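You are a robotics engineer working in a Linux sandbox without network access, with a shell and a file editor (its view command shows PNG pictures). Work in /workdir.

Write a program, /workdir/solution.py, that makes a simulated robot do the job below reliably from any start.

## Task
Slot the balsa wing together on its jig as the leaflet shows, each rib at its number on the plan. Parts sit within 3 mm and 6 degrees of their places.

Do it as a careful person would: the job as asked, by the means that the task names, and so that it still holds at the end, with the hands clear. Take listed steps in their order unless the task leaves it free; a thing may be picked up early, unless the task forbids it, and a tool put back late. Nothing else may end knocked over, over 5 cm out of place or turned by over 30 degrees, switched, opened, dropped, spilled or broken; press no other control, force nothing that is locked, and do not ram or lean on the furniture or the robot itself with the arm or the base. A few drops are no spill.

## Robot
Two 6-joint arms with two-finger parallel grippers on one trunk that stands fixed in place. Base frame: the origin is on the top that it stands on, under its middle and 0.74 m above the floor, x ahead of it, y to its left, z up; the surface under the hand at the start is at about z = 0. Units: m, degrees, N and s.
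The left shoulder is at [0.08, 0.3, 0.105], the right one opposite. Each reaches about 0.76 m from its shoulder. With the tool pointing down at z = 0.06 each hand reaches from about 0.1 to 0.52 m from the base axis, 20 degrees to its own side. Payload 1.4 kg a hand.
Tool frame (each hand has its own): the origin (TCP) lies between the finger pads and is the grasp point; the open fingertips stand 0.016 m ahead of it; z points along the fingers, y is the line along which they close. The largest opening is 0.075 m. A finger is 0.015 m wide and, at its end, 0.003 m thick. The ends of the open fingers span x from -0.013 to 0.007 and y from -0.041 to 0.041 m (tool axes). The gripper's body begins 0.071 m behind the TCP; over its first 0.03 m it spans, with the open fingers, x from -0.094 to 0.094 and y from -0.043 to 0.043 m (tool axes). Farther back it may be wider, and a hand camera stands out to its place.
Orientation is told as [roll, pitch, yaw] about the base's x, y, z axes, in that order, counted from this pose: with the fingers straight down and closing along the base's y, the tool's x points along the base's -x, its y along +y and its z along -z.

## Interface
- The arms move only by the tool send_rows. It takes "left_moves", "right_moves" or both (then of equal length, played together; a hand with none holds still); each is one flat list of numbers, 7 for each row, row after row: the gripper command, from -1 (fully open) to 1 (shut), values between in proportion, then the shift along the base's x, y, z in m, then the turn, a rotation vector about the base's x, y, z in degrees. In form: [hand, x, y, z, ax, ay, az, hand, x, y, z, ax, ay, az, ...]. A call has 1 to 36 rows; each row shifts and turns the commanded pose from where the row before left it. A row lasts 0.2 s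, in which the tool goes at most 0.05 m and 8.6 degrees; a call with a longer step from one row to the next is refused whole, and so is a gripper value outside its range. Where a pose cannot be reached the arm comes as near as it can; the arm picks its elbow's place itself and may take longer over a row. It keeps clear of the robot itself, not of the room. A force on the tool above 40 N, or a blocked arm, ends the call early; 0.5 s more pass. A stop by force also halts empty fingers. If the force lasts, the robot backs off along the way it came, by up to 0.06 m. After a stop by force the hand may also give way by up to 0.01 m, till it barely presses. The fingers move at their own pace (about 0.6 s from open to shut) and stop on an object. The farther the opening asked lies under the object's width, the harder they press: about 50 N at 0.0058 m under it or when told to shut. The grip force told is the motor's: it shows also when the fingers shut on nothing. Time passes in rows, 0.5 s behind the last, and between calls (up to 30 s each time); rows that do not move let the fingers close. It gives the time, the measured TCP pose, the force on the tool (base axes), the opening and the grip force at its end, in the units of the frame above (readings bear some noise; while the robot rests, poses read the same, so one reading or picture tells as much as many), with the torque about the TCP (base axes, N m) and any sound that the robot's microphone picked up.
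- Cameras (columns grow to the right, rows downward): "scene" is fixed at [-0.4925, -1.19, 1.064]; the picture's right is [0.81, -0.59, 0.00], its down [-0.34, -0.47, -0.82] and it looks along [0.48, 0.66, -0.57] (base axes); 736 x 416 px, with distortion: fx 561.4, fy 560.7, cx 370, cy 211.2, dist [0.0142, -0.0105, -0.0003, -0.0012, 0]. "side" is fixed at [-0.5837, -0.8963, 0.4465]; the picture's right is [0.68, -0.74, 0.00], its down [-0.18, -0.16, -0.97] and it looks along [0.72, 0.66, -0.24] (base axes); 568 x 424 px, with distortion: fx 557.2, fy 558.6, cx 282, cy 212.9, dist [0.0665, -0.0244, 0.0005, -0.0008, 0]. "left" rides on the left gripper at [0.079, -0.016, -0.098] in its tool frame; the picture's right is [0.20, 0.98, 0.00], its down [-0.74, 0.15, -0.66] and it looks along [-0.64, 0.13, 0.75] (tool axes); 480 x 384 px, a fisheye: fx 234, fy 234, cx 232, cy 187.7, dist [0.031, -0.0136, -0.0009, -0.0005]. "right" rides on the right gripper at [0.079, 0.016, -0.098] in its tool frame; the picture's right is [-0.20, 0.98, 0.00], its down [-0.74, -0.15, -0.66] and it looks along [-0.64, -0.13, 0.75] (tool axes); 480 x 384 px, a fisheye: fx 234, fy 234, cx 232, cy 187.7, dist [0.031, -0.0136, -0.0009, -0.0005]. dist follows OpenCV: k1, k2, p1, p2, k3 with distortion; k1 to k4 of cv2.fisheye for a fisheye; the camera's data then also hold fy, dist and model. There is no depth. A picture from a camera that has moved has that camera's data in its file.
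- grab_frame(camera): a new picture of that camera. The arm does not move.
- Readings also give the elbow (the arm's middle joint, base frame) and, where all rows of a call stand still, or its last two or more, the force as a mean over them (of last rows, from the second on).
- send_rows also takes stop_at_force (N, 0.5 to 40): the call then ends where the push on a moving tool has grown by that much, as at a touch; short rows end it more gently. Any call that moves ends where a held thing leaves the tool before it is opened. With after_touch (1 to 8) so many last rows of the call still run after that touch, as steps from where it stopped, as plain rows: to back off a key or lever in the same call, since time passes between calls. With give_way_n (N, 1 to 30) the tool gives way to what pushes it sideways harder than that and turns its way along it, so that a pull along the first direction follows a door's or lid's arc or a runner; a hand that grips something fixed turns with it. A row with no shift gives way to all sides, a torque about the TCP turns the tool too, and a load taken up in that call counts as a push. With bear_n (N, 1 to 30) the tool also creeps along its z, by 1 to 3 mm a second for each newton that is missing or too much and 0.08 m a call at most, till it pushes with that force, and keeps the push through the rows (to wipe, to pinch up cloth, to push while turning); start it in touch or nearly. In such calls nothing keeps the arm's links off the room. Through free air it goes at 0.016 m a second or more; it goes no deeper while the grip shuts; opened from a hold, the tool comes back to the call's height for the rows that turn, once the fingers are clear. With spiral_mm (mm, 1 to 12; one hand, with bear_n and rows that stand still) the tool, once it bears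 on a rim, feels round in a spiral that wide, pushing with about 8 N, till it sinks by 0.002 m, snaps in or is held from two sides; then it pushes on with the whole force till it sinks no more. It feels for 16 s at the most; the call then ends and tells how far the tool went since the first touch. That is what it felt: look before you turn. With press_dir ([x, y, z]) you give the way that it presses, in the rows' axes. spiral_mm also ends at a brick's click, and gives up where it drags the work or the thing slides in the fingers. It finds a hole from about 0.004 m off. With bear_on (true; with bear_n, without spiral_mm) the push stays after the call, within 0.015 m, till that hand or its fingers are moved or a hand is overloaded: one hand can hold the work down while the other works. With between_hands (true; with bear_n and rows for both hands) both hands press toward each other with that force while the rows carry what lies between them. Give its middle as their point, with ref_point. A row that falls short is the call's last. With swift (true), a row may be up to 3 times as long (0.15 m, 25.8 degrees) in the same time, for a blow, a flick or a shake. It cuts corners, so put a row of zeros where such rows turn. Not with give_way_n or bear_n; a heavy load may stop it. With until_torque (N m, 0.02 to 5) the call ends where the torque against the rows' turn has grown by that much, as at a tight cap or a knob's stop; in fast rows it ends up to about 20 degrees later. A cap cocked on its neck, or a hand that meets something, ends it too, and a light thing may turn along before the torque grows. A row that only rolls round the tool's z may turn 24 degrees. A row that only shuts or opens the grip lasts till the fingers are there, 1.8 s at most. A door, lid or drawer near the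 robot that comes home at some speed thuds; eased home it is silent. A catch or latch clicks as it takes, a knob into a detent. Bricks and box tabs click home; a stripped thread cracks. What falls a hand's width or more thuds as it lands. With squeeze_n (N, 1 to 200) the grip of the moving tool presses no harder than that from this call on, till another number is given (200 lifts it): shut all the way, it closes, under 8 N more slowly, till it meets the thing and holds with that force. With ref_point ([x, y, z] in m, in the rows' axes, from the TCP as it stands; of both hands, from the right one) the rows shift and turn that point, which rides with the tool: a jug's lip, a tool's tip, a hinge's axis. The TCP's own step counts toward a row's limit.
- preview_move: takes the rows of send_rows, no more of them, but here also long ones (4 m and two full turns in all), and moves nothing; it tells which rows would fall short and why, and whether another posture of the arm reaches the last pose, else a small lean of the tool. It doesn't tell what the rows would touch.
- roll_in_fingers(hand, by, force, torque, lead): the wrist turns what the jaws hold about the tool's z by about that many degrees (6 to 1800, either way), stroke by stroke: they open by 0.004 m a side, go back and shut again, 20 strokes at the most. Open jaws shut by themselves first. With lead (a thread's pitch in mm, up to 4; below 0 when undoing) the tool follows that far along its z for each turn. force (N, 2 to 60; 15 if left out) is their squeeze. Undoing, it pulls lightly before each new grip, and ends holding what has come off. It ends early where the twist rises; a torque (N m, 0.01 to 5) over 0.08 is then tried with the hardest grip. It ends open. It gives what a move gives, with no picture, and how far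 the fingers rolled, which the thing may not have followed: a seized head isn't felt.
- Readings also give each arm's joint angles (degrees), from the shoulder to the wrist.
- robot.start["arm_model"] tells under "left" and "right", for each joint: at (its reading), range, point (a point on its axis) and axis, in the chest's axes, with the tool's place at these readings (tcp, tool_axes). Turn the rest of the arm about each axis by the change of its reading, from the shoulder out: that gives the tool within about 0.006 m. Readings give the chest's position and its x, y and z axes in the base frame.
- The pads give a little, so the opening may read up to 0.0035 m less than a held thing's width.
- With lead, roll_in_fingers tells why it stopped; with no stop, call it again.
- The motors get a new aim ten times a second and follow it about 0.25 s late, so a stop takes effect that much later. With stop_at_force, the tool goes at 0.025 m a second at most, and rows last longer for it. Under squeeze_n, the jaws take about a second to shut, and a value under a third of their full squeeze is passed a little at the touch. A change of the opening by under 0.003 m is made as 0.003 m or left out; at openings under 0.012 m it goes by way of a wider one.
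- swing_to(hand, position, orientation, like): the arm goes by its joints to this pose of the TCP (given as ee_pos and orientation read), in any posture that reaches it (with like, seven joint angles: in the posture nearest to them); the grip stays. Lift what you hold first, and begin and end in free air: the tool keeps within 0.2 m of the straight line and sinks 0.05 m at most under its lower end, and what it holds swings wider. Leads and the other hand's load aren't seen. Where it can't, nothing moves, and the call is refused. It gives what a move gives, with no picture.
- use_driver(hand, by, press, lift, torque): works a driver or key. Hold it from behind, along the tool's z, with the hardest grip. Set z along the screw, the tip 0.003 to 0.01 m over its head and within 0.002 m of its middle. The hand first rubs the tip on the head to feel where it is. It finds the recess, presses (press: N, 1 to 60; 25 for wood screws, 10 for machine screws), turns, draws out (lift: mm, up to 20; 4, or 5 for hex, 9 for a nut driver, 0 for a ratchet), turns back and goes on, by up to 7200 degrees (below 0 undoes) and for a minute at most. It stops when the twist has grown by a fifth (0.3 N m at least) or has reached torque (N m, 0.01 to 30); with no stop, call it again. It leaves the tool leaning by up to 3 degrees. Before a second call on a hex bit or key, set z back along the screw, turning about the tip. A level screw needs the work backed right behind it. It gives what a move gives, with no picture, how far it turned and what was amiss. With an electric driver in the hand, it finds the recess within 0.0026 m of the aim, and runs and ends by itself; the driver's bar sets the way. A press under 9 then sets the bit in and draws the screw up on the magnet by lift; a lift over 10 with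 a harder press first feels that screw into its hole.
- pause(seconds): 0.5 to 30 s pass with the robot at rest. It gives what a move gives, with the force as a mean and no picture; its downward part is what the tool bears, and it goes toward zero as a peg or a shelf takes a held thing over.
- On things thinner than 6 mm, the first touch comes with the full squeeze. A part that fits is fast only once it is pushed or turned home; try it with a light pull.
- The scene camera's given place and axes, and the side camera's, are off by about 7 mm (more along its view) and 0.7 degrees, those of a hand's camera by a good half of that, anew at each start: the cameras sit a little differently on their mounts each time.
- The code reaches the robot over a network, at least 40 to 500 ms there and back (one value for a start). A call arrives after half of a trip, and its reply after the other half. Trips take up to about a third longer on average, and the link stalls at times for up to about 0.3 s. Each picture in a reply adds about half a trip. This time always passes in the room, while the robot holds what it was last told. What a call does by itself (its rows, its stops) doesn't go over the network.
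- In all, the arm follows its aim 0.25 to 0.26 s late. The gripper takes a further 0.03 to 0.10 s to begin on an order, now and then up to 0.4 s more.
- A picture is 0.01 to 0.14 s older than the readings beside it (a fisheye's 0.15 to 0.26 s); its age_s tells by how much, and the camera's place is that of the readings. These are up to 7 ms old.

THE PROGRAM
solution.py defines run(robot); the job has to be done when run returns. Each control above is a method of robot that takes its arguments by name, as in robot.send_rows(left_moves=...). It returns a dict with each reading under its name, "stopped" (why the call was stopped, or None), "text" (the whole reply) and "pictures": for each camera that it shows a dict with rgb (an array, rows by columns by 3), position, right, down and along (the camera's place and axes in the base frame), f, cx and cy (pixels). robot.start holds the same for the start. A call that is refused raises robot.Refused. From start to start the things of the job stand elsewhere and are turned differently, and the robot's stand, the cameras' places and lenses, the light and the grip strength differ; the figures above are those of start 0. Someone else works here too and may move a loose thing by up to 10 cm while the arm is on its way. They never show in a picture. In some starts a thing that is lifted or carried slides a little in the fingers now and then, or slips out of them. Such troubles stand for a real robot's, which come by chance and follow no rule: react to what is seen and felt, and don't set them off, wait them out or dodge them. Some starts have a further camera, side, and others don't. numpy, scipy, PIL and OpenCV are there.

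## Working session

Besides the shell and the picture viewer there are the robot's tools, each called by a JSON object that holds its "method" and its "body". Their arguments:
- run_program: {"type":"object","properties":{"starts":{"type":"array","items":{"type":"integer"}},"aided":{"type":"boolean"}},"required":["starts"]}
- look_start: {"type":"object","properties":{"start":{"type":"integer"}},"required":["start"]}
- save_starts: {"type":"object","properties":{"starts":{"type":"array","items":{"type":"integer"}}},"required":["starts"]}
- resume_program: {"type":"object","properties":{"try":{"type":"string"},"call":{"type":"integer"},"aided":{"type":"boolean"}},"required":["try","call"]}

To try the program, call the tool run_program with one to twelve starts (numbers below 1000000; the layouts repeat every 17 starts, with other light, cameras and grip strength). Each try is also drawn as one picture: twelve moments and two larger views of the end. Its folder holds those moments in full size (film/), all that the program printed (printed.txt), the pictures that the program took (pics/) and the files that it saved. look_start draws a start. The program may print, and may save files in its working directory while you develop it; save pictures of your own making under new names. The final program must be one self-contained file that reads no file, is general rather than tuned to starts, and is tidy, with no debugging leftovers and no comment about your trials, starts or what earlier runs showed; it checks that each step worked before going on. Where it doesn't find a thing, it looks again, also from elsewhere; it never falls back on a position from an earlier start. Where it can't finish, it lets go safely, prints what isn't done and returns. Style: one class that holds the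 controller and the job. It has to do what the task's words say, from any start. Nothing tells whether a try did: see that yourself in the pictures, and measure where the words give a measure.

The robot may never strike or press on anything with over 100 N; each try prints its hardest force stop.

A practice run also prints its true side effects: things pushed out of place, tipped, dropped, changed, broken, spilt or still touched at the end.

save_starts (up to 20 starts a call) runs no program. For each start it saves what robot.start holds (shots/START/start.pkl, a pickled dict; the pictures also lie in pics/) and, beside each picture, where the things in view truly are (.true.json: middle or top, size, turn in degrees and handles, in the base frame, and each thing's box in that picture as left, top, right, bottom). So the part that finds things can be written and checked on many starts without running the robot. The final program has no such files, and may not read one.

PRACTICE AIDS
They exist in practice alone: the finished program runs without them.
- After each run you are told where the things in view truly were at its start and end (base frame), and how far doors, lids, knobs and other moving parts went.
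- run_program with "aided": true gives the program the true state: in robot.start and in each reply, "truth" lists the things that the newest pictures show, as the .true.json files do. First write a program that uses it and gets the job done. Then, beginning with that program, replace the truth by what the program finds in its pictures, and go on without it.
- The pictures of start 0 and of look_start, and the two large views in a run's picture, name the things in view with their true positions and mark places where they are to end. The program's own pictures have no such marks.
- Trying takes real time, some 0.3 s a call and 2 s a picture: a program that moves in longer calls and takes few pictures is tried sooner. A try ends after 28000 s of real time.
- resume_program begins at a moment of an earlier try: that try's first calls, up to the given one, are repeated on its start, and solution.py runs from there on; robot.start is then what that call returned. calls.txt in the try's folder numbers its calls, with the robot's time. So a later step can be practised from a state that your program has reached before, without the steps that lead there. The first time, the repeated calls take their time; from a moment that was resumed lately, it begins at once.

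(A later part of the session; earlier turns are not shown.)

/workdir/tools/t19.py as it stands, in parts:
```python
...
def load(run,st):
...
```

```bash
cd /workdir && cat src/c_vision.py
```

```text
# ------------------------------------------------------------------ vision

GAMMA = 2.2
LINEAR = (255 * ((np.arange(256) + 8) / 255) ** GAMMA).astype(np.float32)
OPPONENT = np.array([[1 / 3, 1 / 3, 1 / 3], [1.6, 0, -1.6], [1.2, -2.4, 1.2]], np.float32)


def camera_pose(picture):
    return pose_from_axes(picture["position"], [picture["right"], picture["down"], picture["along"]])


def make_lens(picture):
    """A hand camera's fisheye; the rows that show only the gripper's body are left out."""
    angles = np.linspace(0, np.pi, 2000)
    lens = Record(focal=np.array([picture["f"], picture.get("fy", picture["f"])], float), angles=angles,
                  centre=np.array([picture["cx"], picture["cy"]], float), columns=picture["rgb"].shape[1],
                  radii=angles * np.polyval([*picture["dist"][3::-1], 1], np.minimum(angles, 1.25) ** 2))
    lens.rows = int(lens.centre[1] + 0.33 * lens.focal[1])
    fine = np.stack(np.meshgrid(np.arange(2 * lens.columns), np.arange(2 * lens.rows)), -1) / 2 - 0.25
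    lens.fine_rays = rays(lens, fine).reshape(-1, 3).T.astype(np.float32).copy()
    lens.inside = np.pad((norm(fine[::2, ::2] - lens.centre) < 1.03 * lens.focal[0])[2:-2, 2:-2], 2)
    return lens


def project(lens, points):
    aside = np.hypot(points[..., 0], points[..., 1]) + 1e-12
    radius = np.interp(np.arctan2(aside, points[..., 2]), lens.angles, lens.radii)
    return points[..., :2] * (radius / aside)[..., None] * lens.focal + lens.centre


def rays(lens, pixels):
    flat = (pixels - lens.centre) / lens.focal
    angle = np.interp(norm(flat), lens.radii, lens.angles)[..., None]
    return np.concatenate([unit(flat) * np.sin(angle), np.cos(angle)], -1)


def density(light):
    return np.log(light + 0.05) / GAMMA


def lookup(image, pixels, scale=1):
    cells = ((pixels + 0.5) * scale).astype(int)
    return image[cells[..., 1].clip(0, image.shape[0] - 1), cells[..., 0].clip(0, image.shape[1] - 1)]


def resample(image, pixels):
    grid = pixels.astype(np.float32).reshape(len(pixels), -1, 2)
    values = cv2.remap(image, grid, None, cv2.INTER_CUBIC, borderMode=cv2.BORDER_REPLICATE)
    return values.reshape(pixels.shape[:-1] + image.shape[2:])


def halved(image):
    return cv2.resize(image, None, fx=0.5, fy=0.5, interpolation=cv2.INTER_AREA)


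def grown(mask, reach):
    return cv2.dilate(mask.astype(np.uint8), np.ones((2 * reach + 1,) * 2, np.uint8)) > 0


def traits(warmth, dimness):
    """How wooden, how blue and how white a colour is."""
    wood, blue = ((warmth - 0.1) / 0.2).clip(0, 1), ((-warmth - 0.15) / 0.3).clip(0, 1)
    return np.stack([wood, blue, ((0.6 - dimness) / 0.25).clip(0, 1) * (1 - wood - blue)], -1).astype(np.float32)


def blur_of(grey):
    """The blur of the strongest edges (pixels), told from how much a further blur flattens them."""
    sharp, soft = (np.hypot(*np.gradient(image)) for image in (grey, cv2.GaussianBlur(grey, (0, 0), 1.5)))
    strong = (soft > np.percentile(soft, 98)) & (soft > 0.97 * cv2.dilate(soft, None))
    return np.sqrt(np.clip(1.5 ** 2 / (np.percentile(sharp[strong] / soft[strong], 35) ** 2 - 1) - 0.5, 0.4, 4))


def make_view(picture, lens):
    light = cv2.GaussianBlur(LINEAR[picture["rgb"][:lens.rows]], (0, 0), 0.5)
    tones = density(cv2.GaussianBlur(light, (0, 0), 0.5) + 1)
    warmth, brightness = tones[..., 0] - tones[..., 2] - 0.05, tones.mean(2)
    for width in (0.25, 0.12, 0.08):
        grey = lens.inside & (abs(warmth) < width)
        warmth -= np.median(warmth[grey])
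    return Record(lens=lens, light=light, blur=blur_of(light[..., 1]),
                  traits=traits(warmth, np.percentile(brightness[grey], 97) - brightness))


def draw(view, placed, up):
    """Draw shapes (name: (shape, pose in the camera)) as the camera would see them, at twice its resolution."""
    lens = view.lens
    width, height = 2 * lens.columns, 2 * lens.rows
    drawing = Record(placed=placed, first={}, facing={})
    pieces, owners, planes, colours = [], [], [np.zeros((1, 3))], [np.array([COLOURS["mat"]])]
    for name, (shape, frame) in placed.items():
        normals = shape.normals @ frame[:3, :3].T
        depths = (normals * apply(frame, shape.centres)).sum(1)
        facing, first = depths < -1e-6, sum(map(len, planes))
        ends = 2 * project(lens, apply(frame, shape.pieces)) + 0.5
        for faces in shape.piece_faces.T:
            pieces.append(ends[facing[faces]])
            owners.append(faces[facing[faces]] + first)
        planes.append(normals / np.minimum(depths, -1e-6)[:, None])
        colours.append(shape.colours * (0.57 + 0.43 * normals @ up)[:, None])
        drawing.first[name], drawing.facing[name] = first, facing
    pieces, owners, planes, colours = map(np.concatenate, (pieces, owners, planes, colours))

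    spans = np.ceil(np.sort(pieces[:, :, 1], 1)).clip(0, height).astype(int)
    piece, index = spread(spans[:, 1] - spans[:, 0])
    row, a, b = spans[piece, 0] + index, pieces[piece, 0].T, pieces[piece, 1].T
    column = np.ceil(a[0] + (row - a[1]) * (b[0] - a[0]) / (b[1] - a[1])).clip(0, width).astype(int)
    crossings = np.sort((owners[piece] * height + row) * (width + 1) + column)
    counts = crossings[1::2] - crossings[::2]
    face, row, column = np.unravel_index(crossings[::2], (len(planes), height, width + 1))
    cells = np.arange(counts.sum()) + np.repeat(row * width + column - np.cumsum(counts) + counts, counts)
    nearness = sum(np.repeat(plane[face], counts) * ray[cells]
                   for plane, ray in zip(planes.astype(np.float32).T, lens.fine_rays))
    nearest, labels = np.zeros(width * height, np.float32), np.zeros(width * height, np.int32)
    np.maximum.at(nearest, cells, nearness)
    front = nearness >= nearest[cells]
    labels[cells[front]] = np.repeat(face.astype(np.int32), counts)[front]

    drawing.labels, drawing.nearness = labels.reshape(height, width), nearest.reshape(height, width)
    fine = np.take(LINEAR[(colours * 200).astype(int)], drawing.labels, 0)
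    drawing.light = cv2.GaussianBlur(halved(fine), (0, 0), view.blur)
    return drawing


def covered(drawing, names):
    """The share of each pixel that these things take up in a drawing."""
    own = np.zeros(1 + sum(map(len, drawing.facing.values())), np.float32)
    for name in names:
        own[drawing.first[name]:][:len(drawing.facing[name])] = 1
    return halved(own[drawing.labels])


def chosen(marks, which):
    return {key: values[which] for key, values in marks.items()}


def joined(placed_marks):
    """The marks of several things, each given with its pose, as those of one body."""
    sets = [dict(marks, point=apply(frame, marks["point"]), along=marks["along"] @ frame[:3, :3].T,
                 stretch=marks["stretch"] * 32 + index) for index, (marks, frame) in enumerate(placed_marks)]
    return {key: np.concatenate([marks[key] for marks in sets]) for key in sets[0]}


def in_picture(lens, marks, frame):
    """Where marks show, with their run along the edge and their normal across it."""
    pixels = project(lens, apply(frame, marks["point"]))
    runs = 100 * (project(lens, apply(frame, marks["point"] + marks["along"] / 100)) - pixels)
    return pixels, runs, unit(runs[:, ::-1] * [1, -1])


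def profiles(image, pixels, runs, normals, reach):
    beside = runs[:, None, None] * np.array([-0.3, 0, 0.3])[:, None, None]
    across = normals[:, None, None] * np.arange(-reach, reach + 1)[:, None]
    return resample(image, pixels[:, None, None] + beside + across).mean(1).clip(0)


def edge_marks(view, drawing, name, clear):
    """A thing's edge samples that show in the drawing, with the step of colour to be expected at each."""
    shape, frame = drawing.placed[name]
    facing = drawing.facing[name][shape.sample_faces]
    edged = facing.any(1) & (shape.sharp | ~facing.all(1) | shape.samples["printed"])
    marks = chosen(shape.samples, edged)
    pixels, runs, normals = in_picture(view.lens, marks, frame)
    sides = pixels + np.multiply.outer([-1, 1], normals * np.where(marks["printed"], 6, 0.45)[:, None])
    faces = lookup(drawing.labels, sides, 2) - drawing.first[name]
    own = (faces >= 0) & (faces < len(shape.normals))
    hidden = lookup(drawing.nearness, sides, 2) * (norm(apply(frame, marks["point"])) - 0.8 * MM) > 1
    shows = own.any(0) & ~hidden.all(0) & ~(hidden & ~own).any(0) & (faces[0] != faces[1])
    shows = np.where(marks["printed"], (faces == 1).all(0), shows) & lookup(clear, pixels) & (norm(runs) > 0.8)
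    if shows.sum() < 8:
        return None
    marks = chosen(dict(marks, outward=own[0] * 1.0 - own[1]), shows)
    light = profiles(drawing.light, pixels[shows], runs[shows], normals[shows], 2)
    step = light[:, 3] - light[:, 1]
    marks["jump"] = (density(light[:, 4]) - density(light[:, 0])) @ OPPONENT.T
    marks["hue"] = unit(0.35 * step @ OPPONENT.T @ OPPONENT + step)
    tint = step - step.mean(1, keepdims=True)
    marks["tint"] = tint / (norm(tint)[:, None] + 0.5)
    marks["size"] = norm(runs[shows]).clip(0, 4) / 4
    slope = np.log(((light[:, 2:] - light[:, :-2]) * marks["hue"][:, None]).sum(2).clip(0.01)).T
    bend = 2 * slope[1] - slope[0] - slope[2]
    marks["bias"] = np.where(marks["printed"], 0, 0.5 * (slope[2] - slope[0]) / bend.clip(0.02))
    distinct = marks["printed"] | ((norm(marks["jump"]) > 0.17) & (abs(marks["bias"]) < 0.7) & (bend > 0.1))
    return chosen(marks, distinct) if distinct.sum() >= 8 else None


def edge_candidates(view, marks, frame, reach):
    """Likely edges across each mark: offsets (pixels), qualities, and how a step of the pose moves the mark."""
    pixels, runs, normals = in_picture(view.lens, marks, frame)
    points = apply(frame, marks["point"])
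    gains = np.stack([((project(view.lens, points + 1e-5 * axis) - pixels) * normals).sum(1) / 1e-5
                      for axis in frame[:3, :3].T], 1)
    light = profiles(view.light, pixels, runs, normals, reach + 2)
    strength = np.maximum(*(((light[:, 2:] - light[:, :-2]) * marks[key][:, None]).sum(2) for key in ("hue", "tint")))
    tones = density(light) @ OPPONENT.T
    seen, wanted = tones[:, 4:] - tones[:, :-4], marks["jump"][:, None]
    shade = 0.5 * np.minimum(abs(seen[..., 1]), abs(wanted[..., 1]))
    seen[..., 0] += (wanted - seen)[..., 0].clip(-shade, shade)
    quality = (2 * (seen * wanted).sum(2) / ((seen ** 2).sum(2) + (wanted ** 2).sum(2) + 0.004)).clip(0) ** 2
    line = marks["printed"]
    if line.any():
        aside = normals[line] * (gains[line] * marks["across"][line]).sum(1)[:, None]
        red = density(view.light[..., 0]) + 2
        pair = np.array([profiles(red, pixels[line] + side * aside, runs[line], normals[line], reach + 3)
                         for side in (-1, 1)])
        ridge = (pair[..., 4:] + pair[..., :-4]) / 2 - pair[..., 2:-2]
        plain = (abs(pair[..., 4:] - pair[..., :-4]).sum(0) < 0.25) & (ridge.sum(0) < 0.65)
        strength[line] = 100 * ridge.sum(0) + 5
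        quality[line] = ((ridge / 0.04).clip(0, 1).mean(0) ** 1.5 * plain)[:, 1:-1]
    strength = np.log(strength.clip(0.01))
    before, here, after = strength[:, :-2], strength[:, 1:-1], strength[:, 2:]
    steps = np.arange(-reach, reach + 1)
    offsets = steps + 0.5 * (after - before) / (2 * here - after - before).clip(0.02) - marks["bias"][:, None]
    quality *= (here > before) & (here >= after) & (quality > 0.15)
    quality *= lookup(view.lens.inside, pixels[:, None] + normals[:, None] * steps[:, None])
    best = np.argsort(-quality, 1)[:, :2 + (reach > 4) + (reach > 12)]
    return (np.take_along_axis(offsets, best, 1), np.take_along_axis(quality, best, 1),
            np.hstack([gains, np.cross(marks["point"], gains)]))


def rough_fit(view, marks, frame, root):
    """The best of many fits begun all over the belief, as a step in units of its spread."""
    random, step = np.random.default_rng(0), np.zeros(6)
    marks = chosen(marks, random.permutation(len(marks["size"]))[:500])
    scatter = np.percentile(norm(edge_candidates(view, marks, frame, 1)[2] @ root), 97)
    for _ in range(3 if scatter > 0.5 else 0):
        reach = int(min(3 * scatter + 3, 40))
        offsets, quality, gains = edge_candidates(view, marks, nudged(frame, root @ step), reach)
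        gains = (gains @ root).astype(np.float32)
        offsets = (offsets.T + gains @ step).astype(np.float32)
        quality = (quality.T * marks["size"]).astype(np.float32)
        squares = (gains[:, :, None] * gains[:, None]).reshape(-1, 36)
        tries = np.vstack([step, 1.2 * random.normal(size=(63, 6))])
        for width in np.geomspace(max(0.6 * scatter, 1), 0.6, 9, dtype=np.float32):
            misses = (offsets - (tries.astype(np.float32) @ gains.T)[:, None]) / width
            weights = quality * np.exp(-np.minimum(misses ** 2 / 2, 30))
            scores = weights.max(1).sum(1) - (tries ** 2).sum(1) / 2
            weights /= (weights.sum(1, keepdims=True) + 0.3) * width ** 2
            tries = np.linalg.solve((weights.sum(1) @ squares).reshape(-1, 6, 6) + np.eye(6),
                                    ((weights * offsets).sum(1) @ gains)[..., None])[..., 0]
        step, earlier = tries[scores.argmax()], step
        if abs(gains @ (step - earlier)).mean() < 0.7:
            break
    return step


def fit_edges(view, marks, frame, covariance):
    """Fit a thing's pose in the camera to the picture's edges, beginning with a belief about it.

    Blur and shade let an outline look swollen or shrunk; that much of it is not taken for a change of distance.
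    """
    root = np.linalg.cholesky(covariance + 1e-13 * np.eye(6))
    step = rough_fit(view, marks, frame, root)
    stretch = np.unique(marks["stretch"], return_inverse=True)[1]
    each = np.arange(len(stretch))
    for _ in range(2):
        offsets, quality, gains = edge_candidates(view, marks, nudged(frame, root @ step), 2)
        shared = 0.12 ** 2 + (0.05 * MM * norm(gains[:, :3])) ** 2
        offsets = offsets + (gains @ root @ step)[:, None]
        for _ in range(4):
            hits = quality / (1 + ((offsets - (gains @ root @ step)[:, None]) / 0.7) ** 2) ** 2
            hit, offset = hits.max(1) * marks["size"], offsets[each, hits.argmax(1)]
            weights = hit / (0.25 ** 2 + np.bincount(stretch, hit)[stretch] * shared)
            swell = weights * marks["outward"] / np.sqrt(weights @ marks["outward"] ** 2 + 1 / 0.3 ** 2)
            firmness = gains.T @ (gains * weights[:, None]) - np.outer(swell @ gains, swell @ gains)
            pull = gains.T @ (weights * offset - swell * (swell @ offset))
            step = np.linalg.solve(root.T @ firmness @ root + np.eye(6), root.T @ pull)
    solid = ~marks["printed"]
    size = marks["size"][solid].sum()
    return Record(frame=nudged(frame, root @ step), firmness=firmness, pull=pull, surprise=norm(step),
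                  size=size, match=hit[solid].sum() / (size + 1e-9))


def slide_scores(view, marks, frame, slides):
    """How well a stick's ends and notches agree with the picture after each of these slides along its length."""
    scores = np.zeros(len(slides))
    crosswise = marks and chosen(marks, abs(unit(marks["along"])[:, 1]) < 0.9)
    bare = view.clear & ~grown(view.traits[..., 0] > 0.5, 2)
    for index, slide in enumerate(slides if marks and len(crosswise["size"]) else ()):
        slid = frame @ shift(y=slide)
        offsets, quality, _ = edge_candidates(view, crosswise, slid, 1)
        scores[index] = ((quality / (1 + offsets ** 2)).max(1) @ crosswise["size"]
                         - lookup(bare, project(view.lens, apply(slid, marks["point"]))) @ marks["size"] / 2)
    return scores


def bare_spots(view, drawing, name):
    """For each pixel at which a part is drawn: whether the picture shows no wood there."""
    wooden = (covered(drawing, [name]) > 0.7) & (drawing.light[..., 0] > 2 * drawing.light[..., 2])
    return ~grown((view.traits[..., 0] > 0.5) | (view.light.max(2) < 2), 1)[wooden & view.clear]


def fit_wood(views, shape, frame, covariance):
    """Shift and turn a shape till it lies, in all views, within wood that nothing else explains."""
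    random, step, scatter = np.random.default_rng(0), np.zeros(6), np.eye(6)
    points, root = random.permutation(shape.samples["point"])[:200], np.sqrt(covariance)
    maps = [cv2.GaussianBlur(np.where(view.clear & ~view.explained, 2 * view.traits[..., 0] - 1, -0.2), (0, 0), 1.5)
            for view in views]
    for _ in range(14):
        tries = random.multivariate_normal(step, scatter, 200)
        steps = (tries @ root)[:, None]
        clouds = apply(frame, points + steps[..., :3] + np.cross(steps[..., 3:], points))
        scores = sum(lookup(wood, project(view.lens, apply(inverse(view.camera), clouds))).mean(1)
                     for wood, view in zip(maps, views))
        best = tries[np.argsort(0.01 * norm(tries) ** 2 - scores)[:30]]
        step, scatter = best.mean(0), (best - step).T @ (best - step) / len(best)
    return nudged(frame, root @ step)


def visibility(lens, clear, camera, shape, frame):
    """How well a camera sees a shape: all of it, from near by and from its side."""
    frame = inverse(camera) @ frame
    points = apply(frame, shape.samples["point"][::5])
    side = abs(unit(apply(frame, shape.middle)) @ frame[:3, np.ptp(shape.corners, axis=0)[:2].argmin()])
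    return lookup(clear, project(lens, points)).mean() ** 3 * (0.4 + min(side, 0.55)) / norm(points).mean()


# --------------------------------------------------------------- top views

def make_grid(x, y, cell):
    places = np.stack(np.meshgrid(np.arange(*x, cell), np.arange(*y, cell)), -1)
    return Record(places=places, origin=places[0, 0], cell=cell)


def from_above(placed, grid):
    """The height and the colour of the topmost face over each cell."""
    faces = [(apply(frame, loop), colour) for shape, frame in placed
             for loop, colour, rise in zip(shape.loops, shape.colours, shape.normals @ frame[2, :3]) if rise > 0.3]
    chart = np.full(grid.places.shape[:2] + (4,), (0, *COLOURS["mat"]), np.float32)
    for loop, colour in sorted(faces, key=lambda face: face[0][:, 2].max()):
        corners = np.round((loop[:, :2] - grid.origin) / grid.cell * 16).astype(np.int32)
        cv2.fillPoly(chart, [corners], (loop[:, 2].max(), *colour), shift=4)
    return chart[..., 0].copy(), chart[..., 1:]


def mosaic(views, grid, heights):
    """The traits that the views show at these heights over the grid, and where any was seen that isn't known wood."""
    points = np.dstack([grid.places, heights])
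    total, weight = np.zeros(heights.shape + (3,), np.float32), np.zeros(heights.shape, np.float32)
    for view in views:
        seen = apply(inverse(view.camera), points)
        pixels = project(view.lens, seen)
        steep = (view.camera[2, 3] - heights) / norm(seen)
        trust = lookup(view.clear & ~view.explained, pixels) * (steep > 0.4) * steep ** 4
        total += lookup(view.traits, pixels) * trust[..., None]
        weight += trust
    return total / (weight[..., None] + 1e-9), (weight > 0).astype(np.float32)


def likely_places(placed, chart, known, grid, channels, count):
    """The level poses at which these shapes explain a mosaic better than chance does, best first."""
    half = int(max(norm(apply(frame, shape.corners)[:, :2]).max() for shape, frame in placed) / grid.cell) + 8
    span = (-(half + 1 / 3) * grid.cell, (half + 0.5) * grid.cell)
    heights, colours = from_above(placed, make_grid(span, span, grid.cell / 3))
    model = cv2.GaussianBlur(traits(np.log(colours[..., 0] / colours[..., 2]), -np.log(colours).mean(2)), (0, 0), 2)
    model, near = (1.5 * model[1::3, 1::3, channels]).clip(0, 1), grown(heights > 0, 12)[1::3, 1::3, None]
    kernels = np.dstack([2 * (model - 0.15), (0.15 ** 2 - model ** 2).sum(2)]) * near
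    layers = cv2.split(np.dstack([chart[..., channels] * known[..., None], known]))
    found = []
    for yaw in np.arange(0, 360, 2 if half * grid.cell > 0.15 else 5):
        turned = cv2.warpAffine(kernels, cv2.getRotationMatrix2D((half, half), -yaw, 1), kernels.shape[:2])
        scores = sum(cv2.filter2D(layer, -1, kernel, borderType=cv2.BORDER_CONSTANT)
                     for layer, kernel in zip(layers, cv2.split(turned)))
        for _ in range(3):
            cell = np.unravel_index(scores.argmax(), scores.shape)
            found.append((scores[cell], shift(*grid.places[cell]) @ turn(yaw=yaw)))
            scores[norm(grid.places - grid.places[cell]) < 0.03] = 0
    best = []
    for score, frame in sorted(found, key=lambda item: -item[0]):
        steps = [own_step(frame, other) for other in best]
        if score > 0 and len(best) < count and all(norm(s[:3]) > 0.03 or norm(s[3:]) > 30 * DEG for s in steps):
            best.append(frame)
    return best
```

```bash
cd /workdir && ls shots | tr '\n' ' ' && ls shots/0 shots/0/pics && python - <<'E'
import json,glob,numpy as np
for s in range(17):
    T={}
    for f in glob.glob(f'shots/{s}/**/*.true.json',recursive=True):
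        d=json.load(open(f)); d=d if isinstance(d,list) else d.get('things',d)
        for t in d: T[t['name']]=t
    if s==0: print([k for k in T]); print(T[[k for k in T if 'leaf' in k][0]])
    y0=-0.0105+0.1*(s in(2,4,6,7,9,13,14,15,16))
    o=[]
    for k in T:
        if 'leaf' in k or 'tip' in k or 'rack' in k:
            t=T[k]; c=t.get('centre') or t.get('middle') or t.get('top')
            o.append(f"{k[:12]} ({(c[0]-.271)*1e3:.0f},{(c[1]-y0)*1e3:.0f}) {t.get('yaw')}")
    print(s,' | '.join(sorted(o)))
E
```

```text
0 1 10 11 12 13 14 15 16 2 3 4 5 6 7 8 9 shots/0:
pics
start.pkl

shots/0/pics:
000_left.json
000_left.png
000_left.true.json
000_right.json
000_right.png
000_right.true.json
000_scene.json
000_scene.png
000_scene.true.json
000_side.json
000_side.png
000_side.true.json
['number one rib', 'number two rib', 'number three rib', 'number four rib', 'number five rib', 'number six rib', 'number seven rib', 'number eight rib', 'number nine rib', 'main spar', 'rear spar', 'trailing edge strip', 'leading edge dowel', 'top spar', 'wing tip block', 'black gear']Traceback (most recent call last):
  File "<stdin>", line 7, in <module>
IndexError: list index out of range
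```

View /workdir/start0/pics/000_scene.png

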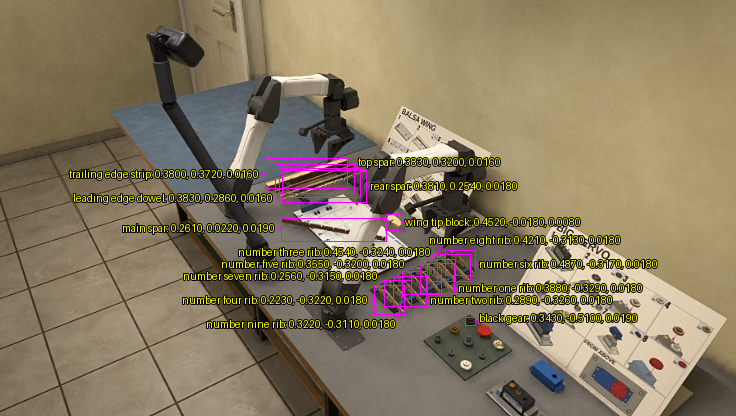

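```bash
cd /workdir && python - <<'E'
import json,glob,numpy as np
for s in range(17):
    T={}
    for f in glob.glob(f'shots/{s}/**/*.true.json',recursive=True):
        d=json.load(open(f)); d=d if isinstance(d,list) else d.get('things',d)
        for t in d: T[t['name']]=t
    y0=-0.0105+0.1*(s in(2,4,6,7,9,13,14,15,16))
    o=[]
    for k in T:
        if 'tip' in k or 'main' in k or k=='top spar' or k=='number one rib' or not any(w in k for w in('rib','spar','edge')):
            t=T[k]; c=t.get('centre') or t.get('middle') or t.get('top')
            o.append(f"{k[:12]} ({(c[0]-.271)*1e3:.0f},{(c[1]-y0)*1e3:.0f}) {t.get('yaw')}")
    print(s,' | '.join(sorted(o))[:260])
E
ls runs | tail -30 | tr '\n' ' '; df -h /workdir | tail -1
```

```text
0 black gear (72,-500) -90.0 | main spar (-10,32) 129.0 | number one r (117,-318) 180.0 | top spar (112,330) 0.0 | wing tip blo (181,-7) 9.0
1 black gear (72,-500) -90.0 | main spar (86,68) -82.0 | number one r (117,-318) 180.0 | top spar (112,330) 0.0 | wing tip blo (205,-1) -5.0
2 black gear (72,-500) -90.0 | main spar (-31,21) -156.0 | number one r (117,-318) 180.0 | top spar (112,330) 0.0 | wing tip blo (329,-334) 171.0
3 black gear (72,-500) -90.0 | main spar (110,232) 0.0 | number one r (117,-318) 180.0 | top spar (112,330) 0.0 | wing tip blo (181,-110) 4.0
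4 black gear (72,-500) -90.0 | main spar (7,7) 154.0 | number one r (117,-318) 180.0 | top spar (112,330) 0.0 | wing tip blo (198,-143) -3.0
5 black gear (72,-500) -90.0 | main spar (-70,98) -35.0 | number one r (117,-318) 180.0 | top spar (112,330) 0.0 | wing tip blo (185,-136) -14.0
6 black gear (72,-500) -90.0 | main spar (50,-70) 125.0 | number one r (117,-318) 180.0 | top spar (112,330) 0.0 | wing tip blo (206,-68) 4.0
7 black gear (72,-500) -90.0 | main spar (25,6) 118.0 | number one r (117,-318) 180.0 | top spar (112,330) 0.0 | wing tip blo (194,-62) 3.0
8 black gear (72,-500) -90.0 | main spar (-38,20) -19.0 | number one r (117,-318) 180.0 | top spar (112,330) 0.0 | wing tip blo (183,34) -11.0
9 black gear (72,-500) -90.0 | main spar (21,124) 13.0 | number one r (117,-318) 180.0 | top spar (112,330) 0.0 | wing tip blo (183,-79) 0.0
10 black gear (72,-500) -90.0 | main spar (16,-22) -78.0 | number one r (117,-318) 180.0 | top spar (112,330) 0.0 | wing tip blo (327,-290) -89.0
11 black gear (72,-500) -90.0 | main spar (110,232) 0.0 | number one r (117,-318) 180.0 | top spar (112,330) 0.0 | wing tip blo (180,-60) 160.0
12 black gear (72,-500) -90.0 | main spar (110,232) 0.0 | number one r (117,-318) 180.0 | top spar (112,330) 0.0 | wing tip blo (188,-11) -6.0
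13 black gear (72,-500) -90.0 | main spar (56,96) -159.0 | number one r (117,-318) 180.0 | top spar (112,330) 0.0 | wing tip blo (187,-62) -171.0
14 black gear (72,-500) -90.0 | main spar (56,87) 8.0 | number one r (117,-318) 180.0 | top spar (112,330) 0.0 | wing tip blo (194,-91) 18.0
15 black gear (72,-500) -90.0 | main spar (110,232) 0.0 | number one r (117,-318) 180.0 | top spar (112,330) 0.0 | wing tip blo (185,-142) 2.0
16 black gear (72,-500) -90.0 | main spar (-27,-25) -131.0 | number one r (117,-318) 180.0 | top spar (112,330) 0.0 | wing tip blo (157,-147) 179.0
009_start1 009_start10 009_start11 009_start16 009_start2 009_start5 010_start12 011_start0 011_start12 011_start7 012_start0 012_start11 012_start13 012_start16 012_start2 012_start3 012_start5 012_start7 013_start0 013_start5 014_start1 014_start10 014_start11 014_start12 014_start13 014_start16 014_start2 014_start4 014_start5 014_start7 /dev/vda        252G  4.7G   77G   6% /
```

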